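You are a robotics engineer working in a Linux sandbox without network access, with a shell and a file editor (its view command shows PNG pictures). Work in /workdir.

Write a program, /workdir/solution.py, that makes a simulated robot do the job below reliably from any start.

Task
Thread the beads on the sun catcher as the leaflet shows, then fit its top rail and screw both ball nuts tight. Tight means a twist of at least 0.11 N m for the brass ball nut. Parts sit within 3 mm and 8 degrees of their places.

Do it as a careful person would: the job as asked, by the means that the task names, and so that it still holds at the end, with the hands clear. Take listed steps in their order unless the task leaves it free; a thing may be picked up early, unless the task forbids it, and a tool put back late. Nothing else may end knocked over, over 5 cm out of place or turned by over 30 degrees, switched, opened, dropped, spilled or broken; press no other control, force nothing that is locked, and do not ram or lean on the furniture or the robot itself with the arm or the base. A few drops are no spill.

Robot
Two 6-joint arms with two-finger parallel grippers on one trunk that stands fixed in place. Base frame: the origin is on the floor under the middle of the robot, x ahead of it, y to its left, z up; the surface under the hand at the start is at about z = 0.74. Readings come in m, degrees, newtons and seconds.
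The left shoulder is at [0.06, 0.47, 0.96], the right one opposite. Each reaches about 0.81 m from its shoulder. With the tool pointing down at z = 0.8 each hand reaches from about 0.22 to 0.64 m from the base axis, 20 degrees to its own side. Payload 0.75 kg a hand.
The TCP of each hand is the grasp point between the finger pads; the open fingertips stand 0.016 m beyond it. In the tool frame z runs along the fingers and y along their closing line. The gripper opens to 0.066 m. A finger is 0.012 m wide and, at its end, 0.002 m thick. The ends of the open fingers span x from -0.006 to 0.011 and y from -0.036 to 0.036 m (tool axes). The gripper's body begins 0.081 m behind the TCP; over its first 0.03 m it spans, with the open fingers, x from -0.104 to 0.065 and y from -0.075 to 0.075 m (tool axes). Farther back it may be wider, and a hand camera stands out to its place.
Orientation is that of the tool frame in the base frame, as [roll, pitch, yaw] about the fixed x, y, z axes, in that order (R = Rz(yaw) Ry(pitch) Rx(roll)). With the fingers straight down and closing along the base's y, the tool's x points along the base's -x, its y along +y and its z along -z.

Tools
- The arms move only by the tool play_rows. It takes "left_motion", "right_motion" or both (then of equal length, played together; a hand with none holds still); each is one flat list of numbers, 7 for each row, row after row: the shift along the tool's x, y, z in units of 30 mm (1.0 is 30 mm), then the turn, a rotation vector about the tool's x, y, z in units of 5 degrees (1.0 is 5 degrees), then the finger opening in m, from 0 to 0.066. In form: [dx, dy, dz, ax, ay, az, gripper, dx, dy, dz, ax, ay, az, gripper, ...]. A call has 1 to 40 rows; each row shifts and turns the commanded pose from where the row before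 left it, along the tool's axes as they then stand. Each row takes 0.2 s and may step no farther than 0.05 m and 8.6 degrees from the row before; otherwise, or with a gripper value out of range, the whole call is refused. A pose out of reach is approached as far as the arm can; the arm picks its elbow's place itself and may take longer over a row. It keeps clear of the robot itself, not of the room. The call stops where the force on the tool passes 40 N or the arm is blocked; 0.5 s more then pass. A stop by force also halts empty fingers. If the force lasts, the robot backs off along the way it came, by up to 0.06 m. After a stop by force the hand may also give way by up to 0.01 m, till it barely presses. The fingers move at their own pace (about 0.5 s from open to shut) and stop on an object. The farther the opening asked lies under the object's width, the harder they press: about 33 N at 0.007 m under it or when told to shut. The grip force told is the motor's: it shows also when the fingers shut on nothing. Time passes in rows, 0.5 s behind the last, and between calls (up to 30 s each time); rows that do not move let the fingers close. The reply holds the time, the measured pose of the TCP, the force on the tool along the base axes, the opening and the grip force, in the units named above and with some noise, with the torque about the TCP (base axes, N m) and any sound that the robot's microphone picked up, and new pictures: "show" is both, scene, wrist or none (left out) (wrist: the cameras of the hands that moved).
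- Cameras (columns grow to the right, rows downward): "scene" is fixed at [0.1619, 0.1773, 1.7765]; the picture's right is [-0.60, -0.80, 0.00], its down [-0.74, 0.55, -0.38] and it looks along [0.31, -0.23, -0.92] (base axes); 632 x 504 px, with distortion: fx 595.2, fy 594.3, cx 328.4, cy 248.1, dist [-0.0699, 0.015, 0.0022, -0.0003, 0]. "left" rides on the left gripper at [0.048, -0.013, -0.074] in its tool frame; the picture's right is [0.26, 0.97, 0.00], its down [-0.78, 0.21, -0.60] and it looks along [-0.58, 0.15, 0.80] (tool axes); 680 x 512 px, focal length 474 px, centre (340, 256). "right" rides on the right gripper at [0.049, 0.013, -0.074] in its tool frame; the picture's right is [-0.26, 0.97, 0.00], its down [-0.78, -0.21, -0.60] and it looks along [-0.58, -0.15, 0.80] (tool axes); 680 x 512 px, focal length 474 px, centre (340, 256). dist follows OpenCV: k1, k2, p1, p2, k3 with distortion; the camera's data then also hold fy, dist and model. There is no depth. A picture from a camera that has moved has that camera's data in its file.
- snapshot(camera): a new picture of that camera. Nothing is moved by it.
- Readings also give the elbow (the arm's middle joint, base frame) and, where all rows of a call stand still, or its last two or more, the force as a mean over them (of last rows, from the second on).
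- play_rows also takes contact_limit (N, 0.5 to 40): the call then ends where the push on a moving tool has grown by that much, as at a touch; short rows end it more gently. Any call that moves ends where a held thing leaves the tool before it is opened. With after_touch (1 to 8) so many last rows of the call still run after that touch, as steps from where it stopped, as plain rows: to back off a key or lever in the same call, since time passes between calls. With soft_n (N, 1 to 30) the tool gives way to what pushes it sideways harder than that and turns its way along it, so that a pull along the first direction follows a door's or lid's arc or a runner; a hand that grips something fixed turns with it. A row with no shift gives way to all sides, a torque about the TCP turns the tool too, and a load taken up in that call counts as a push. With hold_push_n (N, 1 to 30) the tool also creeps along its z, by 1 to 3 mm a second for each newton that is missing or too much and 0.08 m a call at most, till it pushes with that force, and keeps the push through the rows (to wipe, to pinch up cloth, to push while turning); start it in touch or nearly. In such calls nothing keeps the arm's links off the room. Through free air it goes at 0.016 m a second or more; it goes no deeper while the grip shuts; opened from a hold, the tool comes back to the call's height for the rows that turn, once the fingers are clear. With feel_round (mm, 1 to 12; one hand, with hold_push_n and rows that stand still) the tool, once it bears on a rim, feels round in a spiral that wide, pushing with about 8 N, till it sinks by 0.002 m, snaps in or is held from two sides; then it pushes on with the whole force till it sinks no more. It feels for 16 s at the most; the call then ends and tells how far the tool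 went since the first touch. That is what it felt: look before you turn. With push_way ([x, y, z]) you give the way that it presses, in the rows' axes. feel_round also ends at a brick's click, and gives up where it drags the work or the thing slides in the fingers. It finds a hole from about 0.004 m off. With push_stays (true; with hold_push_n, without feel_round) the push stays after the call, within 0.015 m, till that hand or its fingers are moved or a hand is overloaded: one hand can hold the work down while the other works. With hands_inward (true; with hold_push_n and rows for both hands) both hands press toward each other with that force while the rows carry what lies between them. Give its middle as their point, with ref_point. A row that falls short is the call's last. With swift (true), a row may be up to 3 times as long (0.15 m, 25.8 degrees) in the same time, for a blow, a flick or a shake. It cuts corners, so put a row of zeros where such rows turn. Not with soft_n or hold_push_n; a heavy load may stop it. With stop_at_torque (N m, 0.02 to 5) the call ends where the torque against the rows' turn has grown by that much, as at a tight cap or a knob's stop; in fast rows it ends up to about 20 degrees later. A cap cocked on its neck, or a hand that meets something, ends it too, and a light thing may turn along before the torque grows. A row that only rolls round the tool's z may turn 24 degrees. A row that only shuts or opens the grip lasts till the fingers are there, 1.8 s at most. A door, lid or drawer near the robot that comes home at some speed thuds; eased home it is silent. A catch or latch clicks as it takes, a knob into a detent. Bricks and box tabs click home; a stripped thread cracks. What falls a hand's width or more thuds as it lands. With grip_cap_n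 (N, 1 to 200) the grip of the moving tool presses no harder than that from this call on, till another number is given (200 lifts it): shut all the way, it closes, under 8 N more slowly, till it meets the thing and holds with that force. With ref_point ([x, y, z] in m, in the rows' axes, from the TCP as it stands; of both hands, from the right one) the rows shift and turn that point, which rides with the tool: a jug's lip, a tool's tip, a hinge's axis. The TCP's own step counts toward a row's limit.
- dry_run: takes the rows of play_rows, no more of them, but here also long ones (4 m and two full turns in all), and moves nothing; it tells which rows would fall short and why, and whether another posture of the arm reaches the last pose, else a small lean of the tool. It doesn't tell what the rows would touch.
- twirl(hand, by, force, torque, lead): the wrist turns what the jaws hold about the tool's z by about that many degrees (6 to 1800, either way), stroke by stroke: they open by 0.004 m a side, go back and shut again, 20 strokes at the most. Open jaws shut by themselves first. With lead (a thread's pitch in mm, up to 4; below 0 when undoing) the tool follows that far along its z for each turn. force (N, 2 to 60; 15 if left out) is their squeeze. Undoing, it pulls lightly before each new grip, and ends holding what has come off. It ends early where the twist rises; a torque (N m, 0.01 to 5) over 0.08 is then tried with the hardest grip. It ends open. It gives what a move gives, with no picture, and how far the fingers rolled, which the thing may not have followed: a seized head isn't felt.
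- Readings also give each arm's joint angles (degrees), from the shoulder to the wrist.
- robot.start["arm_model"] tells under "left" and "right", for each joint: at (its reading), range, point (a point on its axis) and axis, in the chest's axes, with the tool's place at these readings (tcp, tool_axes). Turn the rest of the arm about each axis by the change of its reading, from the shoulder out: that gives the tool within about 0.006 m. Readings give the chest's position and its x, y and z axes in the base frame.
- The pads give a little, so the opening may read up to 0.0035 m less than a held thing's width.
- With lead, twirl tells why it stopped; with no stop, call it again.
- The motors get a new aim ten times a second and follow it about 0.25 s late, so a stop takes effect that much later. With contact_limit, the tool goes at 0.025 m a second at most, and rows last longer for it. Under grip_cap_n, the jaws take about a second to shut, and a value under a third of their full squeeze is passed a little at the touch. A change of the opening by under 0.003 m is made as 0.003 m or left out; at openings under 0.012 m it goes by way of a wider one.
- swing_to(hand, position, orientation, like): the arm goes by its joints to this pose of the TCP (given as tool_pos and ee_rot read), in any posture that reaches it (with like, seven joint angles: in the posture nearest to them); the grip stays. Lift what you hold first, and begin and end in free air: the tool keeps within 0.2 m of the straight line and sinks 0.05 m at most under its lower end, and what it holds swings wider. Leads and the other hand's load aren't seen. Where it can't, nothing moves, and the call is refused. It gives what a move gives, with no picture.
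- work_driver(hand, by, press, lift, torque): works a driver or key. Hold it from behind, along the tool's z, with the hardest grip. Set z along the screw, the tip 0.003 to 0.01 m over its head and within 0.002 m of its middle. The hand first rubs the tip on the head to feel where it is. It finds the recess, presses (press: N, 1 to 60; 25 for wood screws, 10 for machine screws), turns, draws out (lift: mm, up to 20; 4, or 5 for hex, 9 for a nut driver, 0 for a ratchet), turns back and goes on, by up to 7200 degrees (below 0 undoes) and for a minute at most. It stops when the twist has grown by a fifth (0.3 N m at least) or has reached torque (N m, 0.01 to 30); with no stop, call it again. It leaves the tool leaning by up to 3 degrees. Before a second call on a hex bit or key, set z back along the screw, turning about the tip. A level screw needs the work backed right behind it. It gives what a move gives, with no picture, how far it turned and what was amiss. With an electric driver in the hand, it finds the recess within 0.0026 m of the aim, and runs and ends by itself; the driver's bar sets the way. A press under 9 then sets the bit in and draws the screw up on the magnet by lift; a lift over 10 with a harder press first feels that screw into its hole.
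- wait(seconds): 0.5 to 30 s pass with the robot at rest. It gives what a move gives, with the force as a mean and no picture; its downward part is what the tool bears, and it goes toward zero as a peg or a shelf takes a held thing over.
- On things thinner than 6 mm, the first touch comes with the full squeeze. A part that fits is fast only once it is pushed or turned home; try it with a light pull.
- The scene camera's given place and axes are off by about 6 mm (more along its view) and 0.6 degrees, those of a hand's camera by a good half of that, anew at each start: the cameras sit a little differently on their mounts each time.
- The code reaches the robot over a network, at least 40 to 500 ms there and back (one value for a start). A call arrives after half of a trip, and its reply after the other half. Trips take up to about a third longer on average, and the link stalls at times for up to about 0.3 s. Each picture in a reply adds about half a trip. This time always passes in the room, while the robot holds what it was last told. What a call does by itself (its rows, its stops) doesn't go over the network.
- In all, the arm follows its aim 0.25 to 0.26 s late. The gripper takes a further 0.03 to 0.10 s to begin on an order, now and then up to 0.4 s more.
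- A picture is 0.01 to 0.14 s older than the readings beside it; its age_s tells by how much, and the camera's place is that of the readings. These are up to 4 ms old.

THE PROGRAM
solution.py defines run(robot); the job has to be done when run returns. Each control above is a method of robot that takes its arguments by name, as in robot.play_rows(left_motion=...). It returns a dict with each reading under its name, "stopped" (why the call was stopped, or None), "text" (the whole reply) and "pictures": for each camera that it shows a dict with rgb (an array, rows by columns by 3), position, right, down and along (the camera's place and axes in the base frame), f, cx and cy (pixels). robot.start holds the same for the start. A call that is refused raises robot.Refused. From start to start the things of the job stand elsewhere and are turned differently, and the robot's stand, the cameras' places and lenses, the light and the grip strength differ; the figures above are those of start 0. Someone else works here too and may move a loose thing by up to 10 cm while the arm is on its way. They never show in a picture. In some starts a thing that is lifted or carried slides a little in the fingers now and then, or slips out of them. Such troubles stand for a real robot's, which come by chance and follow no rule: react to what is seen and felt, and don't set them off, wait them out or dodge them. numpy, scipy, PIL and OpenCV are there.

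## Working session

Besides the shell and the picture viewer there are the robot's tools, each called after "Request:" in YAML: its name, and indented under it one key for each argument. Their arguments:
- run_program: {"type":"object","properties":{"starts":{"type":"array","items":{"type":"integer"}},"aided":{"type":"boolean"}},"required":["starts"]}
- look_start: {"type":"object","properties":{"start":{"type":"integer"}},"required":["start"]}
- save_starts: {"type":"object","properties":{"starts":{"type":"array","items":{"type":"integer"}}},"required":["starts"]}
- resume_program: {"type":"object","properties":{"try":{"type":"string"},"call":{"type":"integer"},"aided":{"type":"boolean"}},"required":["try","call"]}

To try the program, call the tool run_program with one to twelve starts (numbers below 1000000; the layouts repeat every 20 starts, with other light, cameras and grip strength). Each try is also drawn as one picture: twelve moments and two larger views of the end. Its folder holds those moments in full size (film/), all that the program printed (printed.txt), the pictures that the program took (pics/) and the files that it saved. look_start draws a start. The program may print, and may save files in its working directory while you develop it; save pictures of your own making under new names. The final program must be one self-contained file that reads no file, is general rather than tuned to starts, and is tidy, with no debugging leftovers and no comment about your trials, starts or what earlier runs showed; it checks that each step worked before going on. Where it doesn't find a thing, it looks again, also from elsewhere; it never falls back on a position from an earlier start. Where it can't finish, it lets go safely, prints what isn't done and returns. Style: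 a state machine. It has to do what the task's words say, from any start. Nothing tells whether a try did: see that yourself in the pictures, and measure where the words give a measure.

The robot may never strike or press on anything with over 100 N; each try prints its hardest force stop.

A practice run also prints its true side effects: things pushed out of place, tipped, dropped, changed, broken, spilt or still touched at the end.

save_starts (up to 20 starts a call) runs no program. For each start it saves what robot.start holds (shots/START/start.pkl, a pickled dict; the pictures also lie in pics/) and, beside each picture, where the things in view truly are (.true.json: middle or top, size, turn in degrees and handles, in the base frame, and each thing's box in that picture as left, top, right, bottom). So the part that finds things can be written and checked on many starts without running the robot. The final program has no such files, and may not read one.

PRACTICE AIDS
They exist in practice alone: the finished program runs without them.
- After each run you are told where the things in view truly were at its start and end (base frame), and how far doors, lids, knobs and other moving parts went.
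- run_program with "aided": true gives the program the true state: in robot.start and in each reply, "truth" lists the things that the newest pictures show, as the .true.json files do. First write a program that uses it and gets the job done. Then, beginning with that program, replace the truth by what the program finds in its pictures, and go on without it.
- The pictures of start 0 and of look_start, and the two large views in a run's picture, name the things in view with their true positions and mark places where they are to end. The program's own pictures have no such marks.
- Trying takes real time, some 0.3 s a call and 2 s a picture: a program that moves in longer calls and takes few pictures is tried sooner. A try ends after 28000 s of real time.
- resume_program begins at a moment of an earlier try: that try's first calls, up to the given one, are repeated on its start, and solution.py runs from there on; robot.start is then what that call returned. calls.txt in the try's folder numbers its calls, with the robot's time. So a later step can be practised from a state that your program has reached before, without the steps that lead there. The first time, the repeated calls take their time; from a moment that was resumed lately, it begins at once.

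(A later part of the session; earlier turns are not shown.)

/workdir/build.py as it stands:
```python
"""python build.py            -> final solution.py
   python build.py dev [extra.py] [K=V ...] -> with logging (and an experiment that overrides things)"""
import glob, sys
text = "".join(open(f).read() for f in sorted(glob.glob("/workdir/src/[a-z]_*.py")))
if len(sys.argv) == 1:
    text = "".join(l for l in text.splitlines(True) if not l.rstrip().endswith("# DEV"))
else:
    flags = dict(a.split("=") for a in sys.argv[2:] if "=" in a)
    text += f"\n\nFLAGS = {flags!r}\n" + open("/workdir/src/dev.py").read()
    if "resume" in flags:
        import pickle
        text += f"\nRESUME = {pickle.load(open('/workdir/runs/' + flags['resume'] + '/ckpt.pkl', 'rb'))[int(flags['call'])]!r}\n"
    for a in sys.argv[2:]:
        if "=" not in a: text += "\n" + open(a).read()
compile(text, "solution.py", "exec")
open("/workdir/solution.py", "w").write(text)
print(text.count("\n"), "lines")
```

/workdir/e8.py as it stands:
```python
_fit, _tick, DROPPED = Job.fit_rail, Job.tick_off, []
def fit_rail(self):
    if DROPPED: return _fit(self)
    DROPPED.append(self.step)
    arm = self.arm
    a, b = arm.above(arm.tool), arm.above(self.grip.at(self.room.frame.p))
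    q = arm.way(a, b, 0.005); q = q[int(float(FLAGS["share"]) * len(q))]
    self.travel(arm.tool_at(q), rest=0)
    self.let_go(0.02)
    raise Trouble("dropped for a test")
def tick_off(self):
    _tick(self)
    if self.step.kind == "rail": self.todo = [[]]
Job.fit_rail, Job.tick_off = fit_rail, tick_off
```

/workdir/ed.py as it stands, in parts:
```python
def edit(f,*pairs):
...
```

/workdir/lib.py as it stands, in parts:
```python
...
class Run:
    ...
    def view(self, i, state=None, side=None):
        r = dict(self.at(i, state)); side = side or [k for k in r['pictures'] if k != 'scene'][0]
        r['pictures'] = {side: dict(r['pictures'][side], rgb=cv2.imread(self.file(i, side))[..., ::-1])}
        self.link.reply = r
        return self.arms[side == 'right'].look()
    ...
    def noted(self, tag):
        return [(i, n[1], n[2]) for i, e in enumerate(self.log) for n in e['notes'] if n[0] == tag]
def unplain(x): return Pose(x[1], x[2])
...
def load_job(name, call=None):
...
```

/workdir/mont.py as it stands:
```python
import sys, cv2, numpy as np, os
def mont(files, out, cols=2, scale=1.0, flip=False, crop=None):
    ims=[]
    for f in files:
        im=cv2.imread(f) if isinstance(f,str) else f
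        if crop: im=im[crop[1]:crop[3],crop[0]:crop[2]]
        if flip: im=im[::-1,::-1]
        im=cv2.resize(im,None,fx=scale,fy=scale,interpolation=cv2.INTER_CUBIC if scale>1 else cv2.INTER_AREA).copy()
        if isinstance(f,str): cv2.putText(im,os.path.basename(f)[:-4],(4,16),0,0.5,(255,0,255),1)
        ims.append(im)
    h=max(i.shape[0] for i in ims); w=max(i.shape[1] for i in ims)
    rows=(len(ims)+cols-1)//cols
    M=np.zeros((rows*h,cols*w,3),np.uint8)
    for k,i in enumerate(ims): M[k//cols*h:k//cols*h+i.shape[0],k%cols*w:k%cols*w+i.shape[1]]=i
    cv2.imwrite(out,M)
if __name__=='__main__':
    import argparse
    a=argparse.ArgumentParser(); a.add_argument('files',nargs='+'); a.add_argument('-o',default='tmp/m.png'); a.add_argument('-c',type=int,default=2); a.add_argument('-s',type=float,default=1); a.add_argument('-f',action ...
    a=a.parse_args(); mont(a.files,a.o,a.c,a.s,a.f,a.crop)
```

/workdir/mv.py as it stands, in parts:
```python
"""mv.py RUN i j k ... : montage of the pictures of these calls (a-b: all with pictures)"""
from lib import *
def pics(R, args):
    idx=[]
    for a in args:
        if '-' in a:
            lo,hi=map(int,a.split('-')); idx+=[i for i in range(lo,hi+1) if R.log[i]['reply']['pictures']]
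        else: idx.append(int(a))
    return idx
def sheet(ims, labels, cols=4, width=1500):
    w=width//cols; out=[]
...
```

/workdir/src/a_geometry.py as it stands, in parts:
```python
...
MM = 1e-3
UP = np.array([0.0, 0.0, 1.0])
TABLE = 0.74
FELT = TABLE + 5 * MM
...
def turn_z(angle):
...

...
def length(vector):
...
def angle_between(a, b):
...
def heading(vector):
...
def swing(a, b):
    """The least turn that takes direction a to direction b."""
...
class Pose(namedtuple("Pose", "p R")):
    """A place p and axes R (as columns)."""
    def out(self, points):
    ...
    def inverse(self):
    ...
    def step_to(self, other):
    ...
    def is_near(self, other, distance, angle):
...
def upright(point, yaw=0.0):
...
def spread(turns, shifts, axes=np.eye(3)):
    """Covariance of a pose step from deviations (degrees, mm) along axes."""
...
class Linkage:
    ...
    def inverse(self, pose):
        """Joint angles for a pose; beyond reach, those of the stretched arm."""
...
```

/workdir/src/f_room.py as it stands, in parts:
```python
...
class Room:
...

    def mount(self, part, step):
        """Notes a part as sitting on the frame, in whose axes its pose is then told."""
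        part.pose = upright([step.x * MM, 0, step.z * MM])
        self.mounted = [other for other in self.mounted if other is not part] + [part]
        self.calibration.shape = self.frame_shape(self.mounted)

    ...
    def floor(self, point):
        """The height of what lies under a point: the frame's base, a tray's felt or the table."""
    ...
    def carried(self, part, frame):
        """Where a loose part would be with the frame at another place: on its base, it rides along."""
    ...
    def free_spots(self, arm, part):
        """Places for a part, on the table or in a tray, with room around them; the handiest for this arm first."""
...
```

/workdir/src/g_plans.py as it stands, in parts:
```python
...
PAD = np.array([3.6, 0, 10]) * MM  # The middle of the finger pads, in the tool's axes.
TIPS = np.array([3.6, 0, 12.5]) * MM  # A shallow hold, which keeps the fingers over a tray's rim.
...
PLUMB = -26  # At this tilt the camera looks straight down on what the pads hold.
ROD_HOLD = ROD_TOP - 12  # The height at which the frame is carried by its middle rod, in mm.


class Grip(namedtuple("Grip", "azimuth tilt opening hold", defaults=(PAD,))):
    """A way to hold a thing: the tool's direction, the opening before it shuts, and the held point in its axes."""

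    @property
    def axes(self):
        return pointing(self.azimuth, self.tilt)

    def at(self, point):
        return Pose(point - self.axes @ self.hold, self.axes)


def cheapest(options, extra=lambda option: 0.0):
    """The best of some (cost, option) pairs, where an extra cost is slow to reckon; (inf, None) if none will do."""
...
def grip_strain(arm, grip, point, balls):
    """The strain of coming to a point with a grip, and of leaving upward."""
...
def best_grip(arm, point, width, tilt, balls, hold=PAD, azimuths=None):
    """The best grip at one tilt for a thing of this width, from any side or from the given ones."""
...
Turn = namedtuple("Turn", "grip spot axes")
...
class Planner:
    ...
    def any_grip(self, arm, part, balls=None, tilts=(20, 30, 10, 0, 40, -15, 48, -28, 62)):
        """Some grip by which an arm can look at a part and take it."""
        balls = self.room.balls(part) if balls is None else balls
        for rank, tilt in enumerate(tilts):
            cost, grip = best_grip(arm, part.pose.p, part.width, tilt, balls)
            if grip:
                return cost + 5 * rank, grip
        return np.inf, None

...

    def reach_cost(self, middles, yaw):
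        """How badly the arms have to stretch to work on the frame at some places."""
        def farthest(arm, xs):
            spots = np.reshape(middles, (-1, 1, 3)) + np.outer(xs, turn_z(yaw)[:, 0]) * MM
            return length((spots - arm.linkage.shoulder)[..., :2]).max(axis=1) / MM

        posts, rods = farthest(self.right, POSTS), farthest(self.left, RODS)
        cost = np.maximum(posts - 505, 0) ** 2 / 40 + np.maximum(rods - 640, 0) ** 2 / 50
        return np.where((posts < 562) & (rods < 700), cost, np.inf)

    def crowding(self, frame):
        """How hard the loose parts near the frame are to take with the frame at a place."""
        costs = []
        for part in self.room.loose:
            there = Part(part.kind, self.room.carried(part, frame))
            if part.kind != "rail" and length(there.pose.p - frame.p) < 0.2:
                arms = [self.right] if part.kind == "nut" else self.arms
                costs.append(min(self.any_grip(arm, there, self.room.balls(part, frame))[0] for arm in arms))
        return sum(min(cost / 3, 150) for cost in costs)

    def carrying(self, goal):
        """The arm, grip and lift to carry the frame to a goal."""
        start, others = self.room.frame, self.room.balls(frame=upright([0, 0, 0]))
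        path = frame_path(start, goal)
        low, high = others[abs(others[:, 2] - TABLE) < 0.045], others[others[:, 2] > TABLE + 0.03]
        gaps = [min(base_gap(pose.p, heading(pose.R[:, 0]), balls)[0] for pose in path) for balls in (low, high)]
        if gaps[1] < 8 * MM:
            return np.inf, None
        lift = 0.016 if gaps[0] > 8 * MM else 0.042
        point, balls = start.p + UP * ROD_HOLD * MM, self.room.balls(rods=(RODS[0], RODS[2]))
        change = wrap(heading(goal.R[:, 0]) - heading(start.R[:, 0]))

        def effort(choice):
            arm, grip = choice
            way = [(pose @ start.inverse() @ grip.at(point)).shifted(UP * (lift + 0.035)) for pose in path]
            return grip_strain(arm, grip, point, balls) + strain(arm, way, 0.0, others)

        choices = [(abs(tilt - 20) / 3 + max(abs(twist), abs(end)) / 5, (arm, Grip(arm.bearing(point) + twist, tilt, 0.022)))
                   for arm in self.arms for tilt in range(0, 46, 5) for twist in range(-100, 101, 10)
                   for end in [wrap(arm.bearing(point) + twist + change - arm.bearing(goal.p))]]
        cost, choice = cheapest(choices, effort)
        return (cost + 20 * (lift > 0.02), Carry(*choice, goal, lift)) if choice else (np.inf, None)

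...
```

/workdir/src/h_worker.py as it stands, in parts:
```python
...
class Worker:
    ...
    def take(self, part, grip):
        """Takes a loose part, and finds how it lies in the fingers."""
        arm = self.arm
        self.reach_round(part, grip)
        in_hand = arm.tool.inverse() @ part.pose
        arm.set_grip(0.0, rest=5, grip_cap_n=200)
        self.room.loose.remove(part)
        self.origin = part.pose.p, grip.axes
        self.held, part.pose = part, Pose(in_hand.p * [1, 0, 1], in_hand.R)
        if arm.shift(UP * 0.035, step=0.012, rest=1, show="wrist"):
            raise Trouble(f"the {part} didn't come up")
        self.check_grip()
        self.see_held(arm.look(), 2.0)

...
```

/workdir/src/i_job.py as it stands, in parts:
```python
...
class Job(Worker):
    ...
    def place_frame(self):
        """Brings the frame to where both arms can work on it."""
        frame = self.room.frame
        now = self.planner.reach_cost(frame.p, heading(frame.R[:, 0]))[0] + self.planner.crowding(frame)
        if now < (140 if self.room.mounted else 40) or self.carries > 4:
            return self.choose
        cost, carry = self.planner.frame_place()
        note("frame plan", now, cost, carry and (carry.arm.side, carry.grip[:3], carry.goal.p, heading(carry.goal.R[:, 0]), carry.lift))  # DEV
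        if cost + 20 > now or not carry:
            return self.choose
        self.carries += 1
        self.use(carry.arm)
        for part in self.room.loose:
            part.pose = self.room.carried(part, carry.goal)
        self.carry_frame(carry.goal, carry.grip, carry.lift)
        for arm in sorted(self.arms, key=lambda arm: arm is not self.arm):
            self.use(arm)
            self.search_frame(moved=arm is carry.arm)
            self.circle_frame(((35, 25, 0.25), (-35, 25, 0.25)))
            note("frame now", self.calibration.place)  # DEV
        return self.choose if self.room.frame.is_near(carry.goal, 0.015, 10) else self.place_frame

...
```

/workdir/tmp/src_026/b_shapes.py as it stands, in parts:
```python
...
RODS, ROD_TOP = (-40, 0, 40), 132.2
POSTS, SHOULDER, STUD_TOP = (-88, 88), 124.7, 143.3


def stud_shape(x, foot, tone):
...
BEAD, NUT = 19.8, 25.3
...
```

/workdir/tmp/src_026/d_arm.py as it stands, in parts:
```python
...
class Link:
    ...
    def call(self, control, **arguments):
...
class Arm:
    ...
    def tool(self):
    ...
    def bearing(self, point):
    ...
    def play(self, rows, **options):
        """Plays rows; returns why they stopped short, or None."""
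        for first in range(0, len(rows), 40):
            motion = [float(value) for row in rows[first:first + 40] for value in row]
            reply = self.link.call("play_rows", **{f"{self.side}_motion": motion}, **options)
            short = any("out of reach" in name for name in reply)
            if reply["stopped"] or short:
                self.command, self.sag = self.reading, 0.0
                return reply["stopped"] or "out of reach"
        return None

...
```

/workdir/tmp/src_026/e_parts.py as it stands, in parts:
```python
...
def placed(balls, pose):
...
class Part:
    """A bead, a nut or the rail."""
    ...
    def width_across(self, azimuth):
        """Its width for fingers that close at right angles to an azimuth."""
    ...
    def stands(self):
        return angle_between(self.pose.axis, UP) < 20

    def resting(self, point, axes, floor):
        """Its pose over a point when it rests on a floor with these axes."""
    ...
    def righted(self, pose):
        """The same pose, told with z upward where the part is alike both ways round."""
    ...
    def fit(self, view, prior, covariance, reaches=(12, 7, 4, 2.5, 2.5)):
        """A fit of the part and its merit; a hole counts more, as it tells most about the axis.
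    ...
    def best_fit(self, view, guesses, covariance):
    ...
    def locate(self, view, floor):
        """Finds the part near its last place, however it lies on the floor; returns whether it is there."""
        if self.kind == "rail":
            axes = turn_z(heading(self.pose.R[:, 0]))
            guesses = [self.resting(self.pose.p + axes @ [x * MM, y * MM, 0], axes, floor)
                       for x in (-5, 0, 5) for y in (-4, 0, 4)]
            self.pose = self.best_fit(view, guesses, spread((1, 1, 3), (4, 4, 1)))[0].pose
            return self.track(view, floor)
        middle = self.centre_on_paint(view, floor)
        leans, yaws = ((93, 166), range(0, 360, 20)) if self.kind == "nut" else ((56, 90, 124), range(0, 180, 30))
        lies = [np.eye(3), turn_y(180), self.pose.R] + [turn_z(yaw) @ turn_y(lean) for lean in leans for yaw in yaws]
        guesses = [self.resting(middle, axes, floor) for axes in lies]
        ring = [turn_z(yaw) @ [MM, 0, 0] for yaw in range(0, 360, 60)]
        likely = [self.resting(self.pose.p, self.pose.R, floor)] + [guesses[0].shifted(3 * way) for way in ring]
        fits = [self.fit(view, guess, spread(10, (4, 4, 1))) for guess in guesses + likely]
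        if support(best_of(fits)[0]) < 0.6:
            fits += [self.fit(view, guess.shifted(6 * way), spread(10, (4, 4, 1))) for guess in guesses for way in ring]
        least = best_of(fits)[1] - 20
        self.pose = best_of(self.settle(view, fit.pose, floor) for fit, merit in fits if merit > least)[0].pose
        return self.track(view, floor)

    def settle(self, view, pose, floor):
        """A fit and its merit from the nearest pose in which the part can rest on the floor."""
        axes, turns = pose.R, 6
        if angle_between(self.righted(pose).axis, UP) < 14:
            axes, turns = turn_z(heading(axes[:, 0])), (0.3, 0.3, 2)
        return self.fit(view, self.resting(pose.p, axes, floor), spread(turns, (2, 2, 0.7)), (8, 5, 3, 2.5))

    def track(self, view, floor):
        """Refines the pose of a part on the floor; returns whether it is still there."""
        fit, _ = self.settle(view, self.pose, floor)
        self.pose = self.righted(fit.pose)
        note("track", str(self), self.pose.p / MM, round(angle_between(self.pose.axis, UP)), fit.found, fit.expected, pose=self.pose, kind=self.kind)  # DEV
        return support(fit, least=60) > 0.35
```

View /workdir/tmp/a.png

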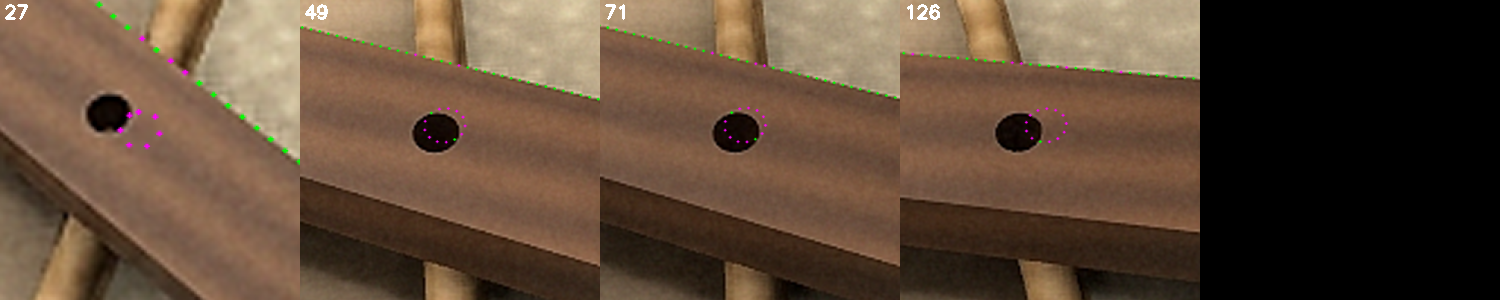

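```bash
cd /workdir && cat > tmp/e.py <<'EOF'
import sys; sys.path.insert(0,'/workdir')
from ed import edit
edit('src/d_arm.py',
 ('''            reply = self.link.call("play_rows", **{f"{self.side}_motion": motion}, **options)
''', '''            try:
                reply = self.link.call("play_rows", **{f"{self.side}_motion": motion}, **options)
            except Trouble:
                self.command, self.sag = self.reading, 0.0
                raise
'''))
edit('src/e_parts.py',
 ('''        return angle_between(self.pose.axis, UP) < 20
''', '''        return self.kind == "rail" or angle_between(self.pose.axis, UP) < 20
'''),
 (('''            guesses = [self.resting(self.pose.p + axes @ [x * MM''', '''        middle = self.centre_on_paint'''),
  '''            guesses = [self.resting(self.pose.p + axes @ [x * MM, y * MM, 0], axes, floor + z * MM)
                       for x in (-5, 0, 5) for y in (-4, 0, 4) for z in (0, 5, 10)]
            self.pose = self.best_fit(view, guesses, spread((2, 3, 3), (4, 4, 3), axes))[0].pose
            return self.track(view, floor)
'''),
 ('''        """A fit and its merit from the nearest pose in which the part can rest on the floor."""
''', '''        """A fit and its merit from the nearest pose in which the part can rest on the floor.

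        The rail may lie across a tray's rim; its holes tell its height.
        """
        if self.kind == "rail":
            return self.fit(view, pose, spread(1, (2, 2, 1)), (8, 5, 3, 2.5))
'''))
edit('src/f_room.py',
 ('''    def mount(self, part, step):''', '''    @property
    def portable(self):
        """Whether the top of the middle rod is still free to carry the frame by."""
        return not any(part.pose.p[0] == 0 and part.pose.p[2] > (ROD_HOLD - BEAD) * MM for part in self.mounted)

    def mount(self, part, step):'''))
edit('src/g_plans.py',
 ('''ROD_HOLD = ROD_TOP - 12  # The height at which the frame is carried by its middle rod, in mm.
''', '''AWAY = upright([0, 0, 0])  # A place where the frame is in nobody's way.
'''),
 (('''        balls = self.room.balls(part)
        options = []
        for azimuth in heading(part.pose.axis)''', '''    def reach_cost'''), '''        balls, pose = self.room.balls(part), part.pose
        lengthwise, ways = heading(pose.R[:, 0 if part.kind == "rail" else 2]), []
        for azimuth in lengthwise + np.arange(0, 360, 15):
            width = part.width_across(azimuth)
            askew = 0 if part.stands else 40 * abs(np.sin(np.radians(azimuth - lengthwise)))
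            ways += [(askew + abs(tilt - 10) / 4 + cost, (width, tilt, balls, hold, [azimuth]))
                     for tilt in range(-28, 63, 5) for hold, cost in ((PAD, 0), (TIPS, 30)) if width < 0.04]
        _, way = cheapest(ways, lambda way: best_grip(arm, pose.p, *way)[0])
        if not way:
            return np.inf, None
        grip, options = best_grip(arm, pose.p, *way)[1], []
        for spot in self.room.free_spots(arm, part)[:400 if part.kind == "rail" else 40:4]:
            for azimuth in arm.bearing(spot) + np.arange(-150, 151, 30):
                turned = grip._replace(azimuth=azimuth, tilt=min(grip.tilt, 45))
                there = Part(part.kind, part.resting(spot, turned.axes @ grip.axes.T @ pose.R, self.room.floor(spot)))
                if gap_between(placed(part.balls, there.pose), balls) > 0 and grip_strain(arm, turned, there.pose.p, balls) < 30:
                    with self.room.supposing(part, there.pose):
                        options.append((handy(part)[0], Turn(grip, there.pose.p, turned.axes)))
            if cheapest(options)[0] < 60:
                break
        return cheapest(options)

'''),
 (('''        """How hard the loose parts near the frame''', '''    def carrying'''), '''        """How much harder the loose parts are to take with the frame at a place than without it."""
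        def effort(part, pose, frame):
            arms, balls = [self.right] if part.kind == "nut" else self.arms, self.room.balls(part, frame)
            return min(150, *(self.any_grip(arm, Part(part.kind, pose), balls)[0] / 3 for arm in arms))

        parts = [(part, self.room.carried(part, frame)) for part in self.room.loose if part.kind != "rail"]
        return sum(effort(part, pose, frame) - effort(part, part.pose, AWAY)
                   for part, pose in parts if length(pose.p - frame.p) < 0.2)

'''),
 ('''        start, others = self.room.frame, self.room.balls(frame=upright([0, 0, 0]))
        path''', '''        start, others = self.room.frame, self.room.balls(frame=AWAY)
        path'''),
 ('self.room.balls(frame=upright([0, 0, 0]))', 'self.room.balls(frame=AWAY)'))
edit('src/g_plans.py',
 ('''                there = Part(part.kind, part.resting(spot, turned.axes @ grip.axes.T @ pose.R, self.room.floor(spot)))
                if gap_between(placed(part.balls, there.pose), balls) > 0 and grip_strain(arm, turned, there.pose.p, balls) < 30:
                    with self.room.supposing(part, there.pose):
                        options.append((handy(part)[0], Turn(grip, there.pose.p, turned.axes)))
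''', '''                there = part.resting(spot, turned.axes @ grip.axes.T @ pose.R, self.room.floor(spot))
                fits = np.min(cdist(there.out(part.balls[:, :3]), balls[:, :3]) - balls[:, 3]) > 12 * MM
                if fits and grip_strain(arm, turned, there.p, balls) < 30:
                    part.pose = there
                    options.append((handy(part)[0], Turn(grip, there.p, turned.axes)))
                    part.pose = pose
'''))
edit('src/b_shapes.py',
 ('''POSTS, SHOULDER, STUD_TOP = (-88, 88), 124.7, 143.3
''', '''POSTS, SHOULDER, STUD_TOP = (-88, 88), 124.7, 143.3
ROD_HOLD = ROD_TOP - 12  # The frame is carried by its middle rod at this height.
'''))
edit('src/h_worker.py',
 ('''        in_hand = arm.tool.inverse() @ part.pose
''', '''        in_hand = arm.tool.inverse() @ part.pose
        if part.kind == "rail":
            in_hand = Pose(in_hand.p, swing(in_hand.R[:, 1], [0, np.sign(in_hand.R[1, 1]), 0]) @ in_hand.R)
'''))
edit('src/i_job.py',
 ('''        frame = self.room.frame
        now =''', '''        if not self.room.portable or self.carries > 4:
            return self.choose
        frame = self.room.frame
        now ='''),
 (''' else 40) or self.carries > 4:''', ''' else 40):'''))
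EOF
python tmp/e.py; cat t28.py; cat > t33.py <<'EOF'
from lib import *
# rail locate regression: old result against new
for name in sys.argv[1:]:
  for d in sorted(glob.glob('runs/' + name)):
    R = Run(os.path.basename(d))
    prev = None
    for i, w, data in R.noted('track'):
        if data['kind'] != 'rail': continue
        old = unplain(data['pose']); v = R.view(i)
        if 'hover' not in R.log[i]['stack'] and 'look' not in R.log[i]['stack'] or prev is None:
            part = Part('rail', upright(old.p * [1, 1, 0] + [0.003, -0.002, TABLE + 0.013], heading(old.R[:, 0]) + 1)); ok = part.locate(v, FELT); how = 'locate'
        else: ok = part.track(v, FELT); how = 'track'
        prev = 1
        f = part.settle(v, part.pose, FELT)[0]
        print(os.path.basename(d), i, how, ok, old.step_to(part.pose), f.found.astype(int), f.expected)
EOF
python t33.py 030_start17 '027*' '026*'
```

```text
"""regression of locate on the logged inspect views, against the truth"""
from lib import *
import lib
rng=np.random.default_rng(0); n=0
for name in sys.argv[1:]:
    R=Run(name)
    for i,w,d in R.noted('track'):
        if d['kind']=='rail' or 'inspect' not in R.log[i]['stack']: continue
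        P=unplain(d['pose']); t=[x for x in R.log[i]['reply'].get('truth') or [] if d['kind'] in x['name'] and length(np.array(x['centre'])-P.p)<0.015]
        if not t: continue
        v=R.view(i); floor=TABLE if P.p[2]-Part(d['kind'],P).resting(P.p,P.R,TABLE).p[2]<.0025 else FELT
        part=Part(d['kind'],upright(np.r_[P.p[:2]+rng.normal(0,.002,2),.753])); got=[]
        lib.note=lambda tag,*w,**k: got.append(w)
        t0=time.time(); ok=part.locate(v,floor); n+=1
        tilt=t[0]['tilt']; mine=angle_between(part.pose.axis,UP)
        if d['kind']!='nut': tilt=min(tilt,180-tilt)
        if not ok or abs(tilt-mine)>8: print(name,i,ok,'true',tilt,'logged',w[2],*got[-1],round(time.time()-t0,1))
    del R
print(n)
030_start17 27 locate True [-0.26 -1.45  0.12 -4.48  1.38 12.8 ] [102   0  14  10   0   7   0   8   0   8   0] [118   0  14  10   0  10   0   9   0   9   0]
030_start17 49 locate True [-2.37 -3.62 -0.54 -6.17  0.63  6.97] [130   0   0   0   0  19   0  17   0   0   0] [150   0   0   0   0  23   0  19   0   0   0]
030_start17 71 locate True [-2.15 -3.68 -0.36 -6.05  0.67  6.92] [110   0   0   0   0  21   0  15   0   0   0] [149   0   0   0   0  23   0  19   0   0   0]
030_start17 126 locate True [-1.09 -4.09  0.49 -5.49  4.2   7.32] [133   8   0   6   0  20   0  19   0   8   0] [164   9   0  13   0  21   0  19   0  11   0]
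030_start17 157 locate True [-2.13 -3.54 -0.4  -6.25  0.32  6.97] [111   0   0   0   0  20   0  17   0   0   0] [149   0   0   0   0  23   0  19   0   0   0]
027_start13 595 locate True [-1.01 -0.35 -0.18 -0.35 -0.94  2.25] [126  14   0   0   0  13   0  19   0   0   0] [146  16   0   0   0  16   0  20   0   0   0]
027_start13 599 track True [-0.85 -0.47 -0.21 -0.43 -0.96  1.88] [183  14   0   0   0  17   0  20   0   0   0] [319  18   0   0   0  19   0  26   0   0   0]
027_start14 537 locate True [-0.61  0.14 -0.08 -0.13 -0.43  1.02] [143  16   0   0   0  14   0  17   0   0   0] [249  16   0   0   0  16   0  20   0   0   0]
027_start14 542 track True [-0.55  0.01 -0.14 -0.25 -0.45  0.92] [132  14   0   0   0  11   0  21   0   0   0] [183  18   0   0   0  19   0  26   0   0   0]
027_start15 585 locate False [-0.72  0.36  0.34 -0.22 -2.87  4.6 ] [6 1 0 0 0 0 0 0 0 0 0] [144  15   0   0   0  15   0  19   0   0   0]
027_start15 607 locate True [-0.73 -0.33 -0.14 -0.33 -0.79  2.23] [137   8   0   0   0  10   0   0  20   0   0] [139  15   0   0   0  15   0   0  20   0   0]
027_start15 611 track True [-0.75 -0.23 -0.21 -0.5  -0.88  1.97] [165   4   0   0   0   8   0  17   0   0   0] [179  18   0   0   0  19   0  25   0   0   0]
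027_start16 597 locate True [-0.66 -0.93 -0.14 -0.18 -0.55  1.58] [121  14   0   0   0  15   0   0  20   0   0] [136  16   0   0   0  16   0   0  21   0   0]
027_start16 601 track True [-0.48 -1.13 -0.15 -0.23 -0.46  1.13] [116  18   0   0   0  17   0  24   0   0   0] [181  19   0   0   0  20   0  27   0   0   0]
027_start17 547 locate True [-0.1  -1.59 -0.02  0.03 -0.07  0.2 ] [145  14   0   0   0  14   0   0  18   0   0] [238  15   0   0   0  15   0   0  20   0   0]
027_start17 551 track True [ 0.01 -1.99 -0.    0.05 -0.04  0.03] [198  17   0   0   0  17   0  16   0   0   0] [305  18   0   0   0  19   0  25   0   0   0]
027_start18 622 locate True [-0.67  0.04 -0.11 -0.24 -0.82  1.69] [110  15   0   0   0  15   0  18   0   0   5] [145  15   0   0   0  15   0  18   0   0  11]
027_start18 627 track True [-0.62 -0.4  -0.18 -0.38 -0.9   1.42] [132  14   0   0   0  18   0  19   0   0   5] [184  17   0   0   0  18   0  24   0   0  22]
027_start19 687 locate True [-0.53 -0.71 -0.07 -0.11 -0.38  1.13] [139   0   0  16   0   0   0   0  22  15   0] [238   0   0  16   0   0   0   0  22  16   0]
027_start19 691 track True [-0.38 -0.99 -0.08 -0.13 -0.32  0.74] [147   0   0  19   0   0   0  22   0  17   0] [313   0   0  19   0   0   0  27   0  20   0]
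026_start10 593 locate True [-1.44  0.25 -0.21 -0.4  -1.27  3.52] [149  16   0   0   0  15   0   0  16   0   0] [238  16   0   0   0  16   0   0  21   0   0]
026_start10 601 track True [-1.04  0.2  -0.25 -0.48 -1.37  2.54] [155  16   0   0   0  14   0  25   0   0   0] [317  18   0   0   0  19   0  26   0   0   0]
026_start11 566 locate True [-0.46 -1.39 -0.09 -0.06 -0.16  0.53] [119  15   0   0   0  13   0  18   0   0   0] [143  15   0   0   0  15   0  19   0   0   0]
026_start11 570 track True [-0.12 -1.71 -0.02  0.01 -0.05  0.11] [176  17   0   0   0  19   0  19   0   0   0] [310  18   0   0   0  19   0  25   0   0   0]
026_start12 560 locate True [-0.54 -0.4  -0.09 -0.15 -0.56  1.48] [158  13   0   0   0  14   0   0  17   0   0] [238  15   0   0   0  15   0   0  20   0   0]
026_start12 564 track True [-0.08 -0.75 -0.03 -0.02 -0.24  0.41] [176  19   0   0   0  18   0  24   0   0   0] [309  19   0   0   0  19   0  26   0   0   0]
026_start8 515 locate True [-0.99 -0.18 -0.16 -0.37 -1.07  2.58] [110  13   0   0   0  15   0  17   0   0   0] [141  15   0   0   0  15   0  19   0   0   0]
026_start8 519 track True [-0.86 -0.42 -0.22 -0.46 -1.19  2.14] [173  17   0   0   0  14   0  17   0   0   0] [309  18   0   0   0  18   0  24   0   0   0]
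026_start9 492 locate True [-0.48 -1.21 -0.08 -0.06 -0.23  0.68] [115  12   0   0   0  14   0   0  18   0   0] [136  15   0   0   0  15   0   0  19   0   0]
026_start9 496 track True [-0.42 -1.39 -0.11 -0.14 -0.36  0.7 ] [140  16   0   0   0  15   0  21   0   0   0] [176  17   0   0   0  18   0  23   0   0   9]
```

```bash
cd /workdir && for r in 026_start10 026_start8 027_start15 027_start13 027_start17 026_start11; do echo $r; grep -E "grasp rail|held rail|\] down" runs/$r/notes.txt | sed -n '1,2p;$p' | cut -c1-170;  grep -E "held rail" runs/$r/notes.txt | tail -1 | cut -c1-120; done
```

```text
026_start10
[603 1151s] grasp rail (90.213, 0, 0.036) at [ 3.48  1.18 11.76] left -0.743
[605 1154s] held rail 21.4 [ 0.14 -0.13  0.11  0.48 -0.16 -0.92] [ 3.96 -0.16 10.84] [240.   6.   0.   0.   0.   9.   0.  23.   0.   0.   0.] [295  19   0   0   0  21   0
[620 1180s] down [ 87.97  -0.89 124.8  -88.03  -0.39 125.27] [-1.5, -1.1, 11.6]
[620 1180s] held rail 21.4 [ 0.24  0.28  0.   -0.02 -0.03  0.13] [ 4.17 -0.14 12.26] [176.   7.   0.   0.   0.  10.   0.
026_start8
[521 1067s] grasp rail (90.211, 0, 0.036) at [ 4.48  0.64 11.65] left -0.816
[523 1070s] held rail 21.3 [ 0.13 -0.45  0.03 -0.06 -0.37 -0.78] [ 4.42 -0.37 10.87] [139.   6.   0.   0.   0.  13.   0.  16.   0.   0.   6.] [170  19   0   0   0  19   0
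[537 1096s] down [ 88.61   0.13 124.91 -87.39  -0.21 124.74] [-1.6, -1.6, 9.1]
[537 1096s] held rail 21.3 [ 0.57 -0.19  0.08 -0.09 -0.04  0.07] [ 4.12 -0.48 11.2 ] [193.   7.   0.   0.   0.  16.   0.
027_start15
[613 1180s] grasp rail (89.088, 0, 0.036) at [ 2.95 -0.6  11.76] left -0.746
[615 1183s] held rail 21.3 [ 0.15 -0.06  0.11 -0.07 -0.3  -0.7 ] [ 2.88 -0.3  11.06] [121.   9.   0.   0.   0.  15.   0.  16.   0.   0.   0.] [171  19   0   0   0  20   0
[640 1219s] down [-87.59   1.19 126.41  88.41   1.42 125.83] [-1.3, -0.3, 12.1]
[640 1219s] held rail 21.3 [-0.27  1.19 -0.07  0.07  0.02 -0.3 ] [ 3.12 -0.23 10.57] [204.   5.   0.   0.   0.   3.   0.
027_start13
[601 1116s] grasp rail (90.221, 0, 0.036) at [ 3.16  0.68 13.12] left 0.633
[603 1119s] held rail 21.4 [ 0.09 -0.86  0.07 -0.08 -0.4  -0.84] [ 3.08 -0.4  12.28] [132.   8.   0.   0.   0.  15.   0.  15.   0.   0.   0.] [175  19   0   0   0  20   0
[623 1150s] down [-86.9    1.43 123.88  89.09   0.67 125.45] [-1.5, -0.7, 8.5]
[623 1150s] held rail 21.4 [-0.19  0.39  0.03  0.03  0.01  0.06] [ 3.17 -0.4  12.04] [129.   3.   0.   0.   0.  19.   0.
027_start17
[553 1020s] grasp rail (90.038, 0, 0.036) at [ 3.67  0.43 12.77] left 0.275
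[555 1023s] held rail 21.3 [ 0.06 -0.58  0.06 -0.02 -0.3  -0.57] [ 3.65 -0.3  12.2 ] [132.   7.   0.   0.   0.  13.   0.  16.   0.   0.   0.] [166  19   0   0   0  20   0
[569 1048s] down [ 88.68  -0.1  124.97 -87.32   0.04 124.85] [-1.5, -0.5, 7.7]
[569 1048s] held rail 21.3 [-0.22 -0.08 -0.03 -0.03 -0.02  0.15] [ 3.42 -0.46 12.52] [191.   5.   0.   0.   0.  15.   0.
026_start11
[572 1101s] grasp rail (90.633, 0, 0.036) at [ 4.7   0.12 12.87] left 0.351
[574 1104s] held rail 21.3 [ 0.13 -0.34  0.   -0.18 -0.26 -0.68] [ 4.51 -0.26 12.19] [126.   9.   0.   0.   0.  16.   0.  16.   0.   0.   0.] [170  19   0   0   0  20   0
[623 1183s] down [ 87.93   0.66 125.17 -88.05   0.56 127.22] [-1.4, -0.8, 10.3]
[623 1183s] held rail 21.3 [ 0.18  0.49 -0.08  0.35 -0.   -0.66] [ 4.93 -0.33 11.28] [228.   7.   0.   0.   0.  16.   0.
```

```bash
cd /workdir && cat > tmp/e.py <<'EOF'
import sys; sys.path.insert(0,'/workdir')
from ed import edit
edit('src/e_parts.py',
 (('''        The rail may lie across a tray's rim''', '''    def track(self'''), '''        A rail that is well off the floor lies across something, and is left there.
        """
        axes, turns = pose.R, 6
        if angle_between(self.righted(pose).axis, UP) < 14:
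            axes, turns = turn_z(heading(axes[:, 0])), (0.3, 0.3, 2)
        rest = self.resting(pose.p, axes, floor)
        if self.kind == "rail" and not pose.is_near(rest, 4.5 * MM, 3):
            rest, turns = pose, 1
        return self.fit(view, rest, spread(turns, (2, 2, 0.7)), (8, 5, 3, 2.5))

'''))
EOF
python tmp/e.py; python t33.py 030_start17 '026*' | cut -c1-90;  python build.py dev e8.py resume=027_start17 call=555 share=0.4
```

```text
030_start17 27 locate True [-0.24 -1.43  0.13 -4.49  1.38 12.81] [102   0  14  10   0   7 
030_start17 49 locate True [-2.35 -3.61 -0.53 -6.13  0.64  6.92] [131   0   0   0   0  17 
030_start17 71 locate True [-2.14 -3.67 -0.36 -6.02  0.68  6.89] [115   0   0   0   0  20 
030_start17 126 locate True [-1.13 -4.15  0.48 -5.44  4.19  7.25] [134   8   0   6   0  20
030_start17 157 locate True [-2.13 -3.54 -0.4  -6.23  0.32  6.95] [113   0   0   0   0  21
026_start10 593 locate True [-0.01  0.   -0.   -0.01 -0.04  0.07] [124  16   0   0   0  15
026_start10 601 track True [ 0.01  0.    0.    0.   -0.   -0.01] [182  16   0   0   0  14 
026_start11 566 locate True [-0. -0. -0.  0. -0. -0.] [113  15   0   0   0  14   0  16   0
026_start11 570 track True [-0.   -0.01 -0.   -0.01 -0.02  0.03] [121  17   0   0   0  15 
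026_start12 560 locate True [-0.    0.   -0.   -0.   -0.02  0.02] [114  14   0   0   0  15
026_start12 564 track True [ 0.   -0.   -0.   -0.   -0.01  0.01] [184  19   0   0   0  14 
026_start8 515 locate True [-0.    0.    0.    0.   -0.02  0.03] [102  15   0   0   0  15 
026_start8 519 track True [-0. -0.  0. -0. -0.  0.] [127  17   0   0   0  18   0  16   0  
026_start9 492 locate True [ 0.01  0.    0.   -0.   -0.06  0.05] [123  10   0   0   0  13 
026_start9 496 track True [ 0.01  0.01  0.    0.02  0.02 -0.04] [123  14   0   0   0  15  
2336 lines
```

Request:
resume_program:
  try: "027_start17"
  call: 555
  aided: true

```text
start 17: the program ran to its end; ended at 1173 s after 66 calls; force stops 0; side effects: none; picture: runs/031_start17/film.png
truly, at the start (base frame, m): sun catcher frame middle [0.397, -0.087, 0.812], turned 32.0 degrees; big blue round bead middle [0.404, 0.212, 0.755], turned 0.0 degrees; big green bicone bead middle [0.478, 0.165, 0.755], turned 0.0 degrees; big yellow round bead middle [0.34, -0.279, 0.755], turned -90.0 degrees; big red barrel bead middle [0.433, -0.25, 0.755], turned -51.0 degrees; big purple bicone bead middle [0.374, 0.076, 0.75], turned -138.0 degrees; big green bicone bead middle [0.397, -0.45, 0.755], turned 87.0 degrees; big yellow round bead middle [0.32, 0.225, 0.755], turned -89.0 degrees; big orange round bead middle [0.447, -0.297, 0.755], turned -84.0 degrees; big blue round bead middle [0.449, 0.217, 0.755], turned 40.0 degrees; big red barrel bead middle [0.322, -0.206, 0.75], turned -62.0 degrees; big green bicone bead middle [0.329, 0.199, 0.755], turned -177.0 degrees; big yellow round bead middle [0.421, 0.089, 0.75], turned -24.0 degrees; big red barrel bead middle [0.498, 0.329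, 0.75], turned 121.0 degrees; big purple bicone bead middle [0.386, -0.395, 0.755], turned -177.0 degrees; top rail middle [0.493, -0.35, 0.75], turned -90.0 degrees
truly, at the end (base frame, m): sun catcher frame middle [0.353, -0.063, 0.812], turned -32.0 degrees; big blue round bead middle [0.319, -0.042, 0.772], turned 83.0 degrees; big green bicone bead middle [0.387, -0.084, 0.792], turned -105.0 degrees; big yellow round bead middle [0.353, -0.063, 0.792], turned -151.0 degrees; big red barrel bead middle [0.353, -0.063, 0.852], turned 12.0 degrees; big purple bicone bead middle [0.206, -0.238, 0.75], turned -166.0 degrees; big green bicone bead middle [0.353, -0.063, 0.772], turned -23.0 degrees; big yellow round bead middle [0.319, -0.042, 0.812], turned 102.0 degrees; big orange round bead middle [0.353, -0.063, 0.812], turned -102.0 degrees; big blue round bead middle [0.387, -0.084, 0.772], turned -97.0 degrees; big red barrel bead middle [0.386, -0.084, 0.832], turned -28.0 degrees; big blue round bead middle [0.353, -0.063, 0.832], turned -156.0 degrees; big green bicone bead middle [0.319, -0.042, 0.792], turned 45.0 degrees; big yellow round bead middle [0.387, -0.083, 0.812], turned 53.0 degrees; big red barrel bead middle [0.319, -0.042, 0.832], turned -85.0 degrees; big purple bicone bead middle [0.319, -0.042, 0.852], turned 148.0 degrees
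Setback: dropped for a test.
The sun catcher is assembled.
cpu 8 calls 67
```

```bash
cd /workdir && grep -E "search|frame plan|surveyed|TROUBLE|chosen|mounting|regrasp|lifted|set down|grasp |track| down" runs/031_start17/notes.txt | cut -c1-200
```

```text
[2 1028s] TROUBLE dropped for a test
[25 1082s] surveyed 3 ['nut', 'rail']
[25 1082s] state search 580
[34 1114s] searched 8 Counter({'nut': 1}) []
[34 1114s] chosen Step(kind='rail', x=0, z=129.7) right [ 0.41 -0.22  0.75]
[35 1120s] track rail [ 415.94 -217.77  758.92] 5 [155.  13.   0.   0.   0.  13.   0.  17.   0.   0.   0.] [215  14   0   0   0  14   0  19   0   0   0]
[35 1120s] mounting 15.849 [(243.464, 0, 0.036), (-31.767, 0, 0.036)]
[36 1124s] track rail [ 415.87 -217.74  758.15] 5 [99. 13.  0.  0.  0. 12.  0. 16.  0.  0.  0.] [133  15   0   0   0  15   0  19   0   0   0]
[36 1124s] mounting 15.916 [(243.416, 0, 0.036), (-31.767, 0, 0.036)]
[40 1129s] track rail [ 416.14 -217.43  758.85] 5 [215.  15.   0.   0.   0.  14.   0.  20.   0.   0.   0.] [282  17   0   0   0  17   0  24   0   0   0]
[43 1133s] grasp rail (243.416, 0, 0.036) at [ 3.98  0.66 11.69] left -0.827
[60 1158s] down [ 88.31   0.5  124.74 -87.69  -0.12 124.51] [-2.6, -1.9, 12.1]
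```

```bash
cd /workdir && rm -f tmp/a.png && python mv.py 031_start17 13-24 && python - <<'EOF'
from lib import *
R, job, st = load_job('031_start17', 580)
print([(str(p), p.pose.p) for p in job.room.loose])
R, job, st = load_job('027_start17', 555)
print([(str(p), p.pose.p) for p in job.room.loose])
EOF
```

```text
[('purple bead', array([ 0.2 , -0.24,  0.75])), ('nut', array([ 0.45, -0.43,  0.75])), ('rail', array([ 0.41, -0.22,  0.75]))]
[('nut', array([ 0.45, -0.44,  0.75])), ('nut', array([ 0.44, -0.2 ,  0.75]))]
```

View /workdir/tmp/a.png

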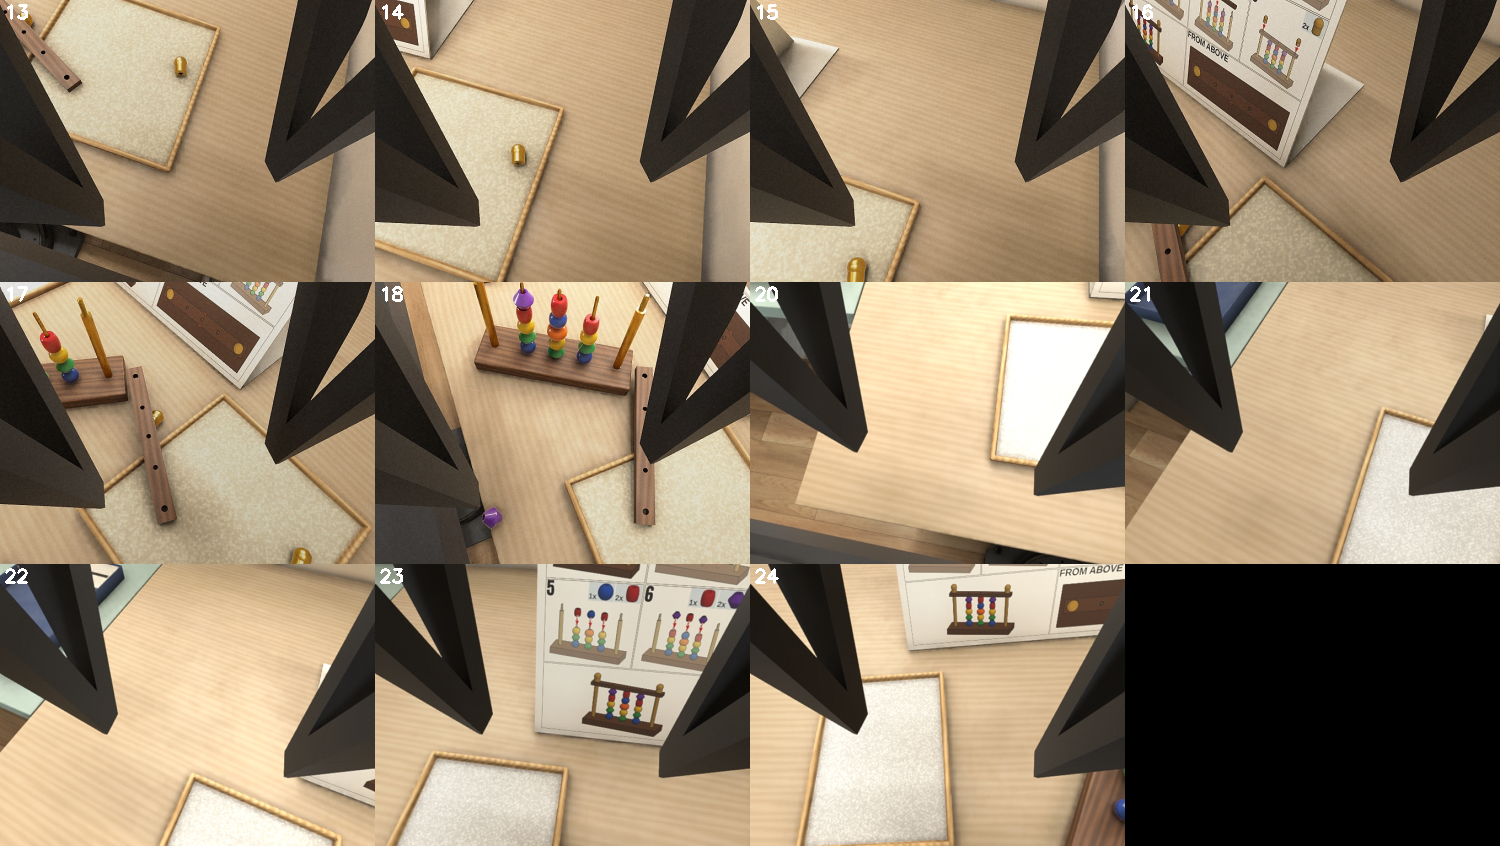

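```bash
cd /workdir && cat > t34.py <<'EOF'
from lib import *
R, job, st = load_job(sys.argv[1], int(sys.argv[2]))
room, pl = job.room, job.planner
room.loose = []
print(room.near_edge, room.frame.p)
balls = room.balls()
for x in np.arange(0.74, room.near_edge - 0.01, -0.03):
    row = ''
    for y in np.arange(0.52, -0.67, -0.03):
        p = np.array([x, y, 0]); p[2] = room.floor(p) + .01
        if np.min(length(balls[:, :3] - p) - balls[:, 3]) < 0.009: row += '# '; continue
        part = Part('blue', upright(p)); k = 0
        for n, arm in enumerate(job.arms):
            if length((p - arm.linkage.shoulder)[:2]) < 0.8 and pl.any_grip(arm, part, balls)[1]: k += 1 << n
        row += '.LRB'[k] + ' '
    print(f'{x:.2f}', row, flush=True)
EOF
time python t34.py 031_start17 580
```

```text
0.20200000000000007 [ 0.36 -0.06  0.74]
0.74 L L L L L L L L L . . . . . . . . . . . . . . . . . . . R R R R R R R R R R R R 
0.71 L L L L L L L L L . . . . . . . . . . . . . . . . . . . R R R R R R R R R R R R 
0.68 L L L L L L L L L L . . . . . . . . . . . . . . . . . R R R R R R R R R R R R R 
0.65 L L L L L L L L L L . . . . . . . . . . . . . . . . . R R R R R R R R R R R R R 
0.62 L L L L L L L L L L L . . . . . . . . . . . . . . . . R R R R R R R R R R R R R 
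0.59 L L L L L L L L L L L # # # # # # # # # # # # # # # . R R R R R R R R R R R R R 
0.56 L L L L L L L L L L L # # # # # # # # # # # # # # # . R R R R R R R R R R R R R 
0.53 L L L L L L L L L L L L L L L L L L L L . . R R R # # # # # # # # # R R R R R R 
0.50 L L L L L L L # . L L L L # L L B B L L . . R R R # R R R R R R R # R R R R R R 
0.47 L L L L L L L # L L L L L # L B B L L L # . R R R # R R R R R R R # R R R R R R 
0.44 L L L L L L L L L L L L L # B B B B L L . # # R R # R R R R R R R # R R R R R R 
0.41 L L L L L L L L L L L L L # B B B L L # . . # R R # R R R R R R R # R R R R R R 
0.38 L L L L L L L L L L L L B # B L B L L # # # R R R # R R R R R R R # R R R R R R 
0.35 L L L L L L L L L L L L L # B B B L L # # # R R R # R R R R R R R # R R R R R R 
0.32 L L L L L L L L L L L L L # B B L # L # R R R R R # R R R R R R R # R R R R R R 
0.29 L L L L L L L L # # # # # # B B L # # # . R R R R R R R R R R R R R R R R R R R 
0.26 L L L L L L L L L L L L L L L L L . . # R R R R R R R R R R R R R R R R R R R R 
0.23 L L L L L L L L L L L L L L L B . . . . . R R R R R R R R R R R R R R R R R R R 
0.20 . . . . . . . . . . . . . . . . . . . . . . . . . . . . . . . . . . . . . . R R 
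real	1m46.076s
user	1m46.110s
sys	0m0.048s
```

```bash
cd /workdir && python build.py dev
```

```text
2319 lines
```

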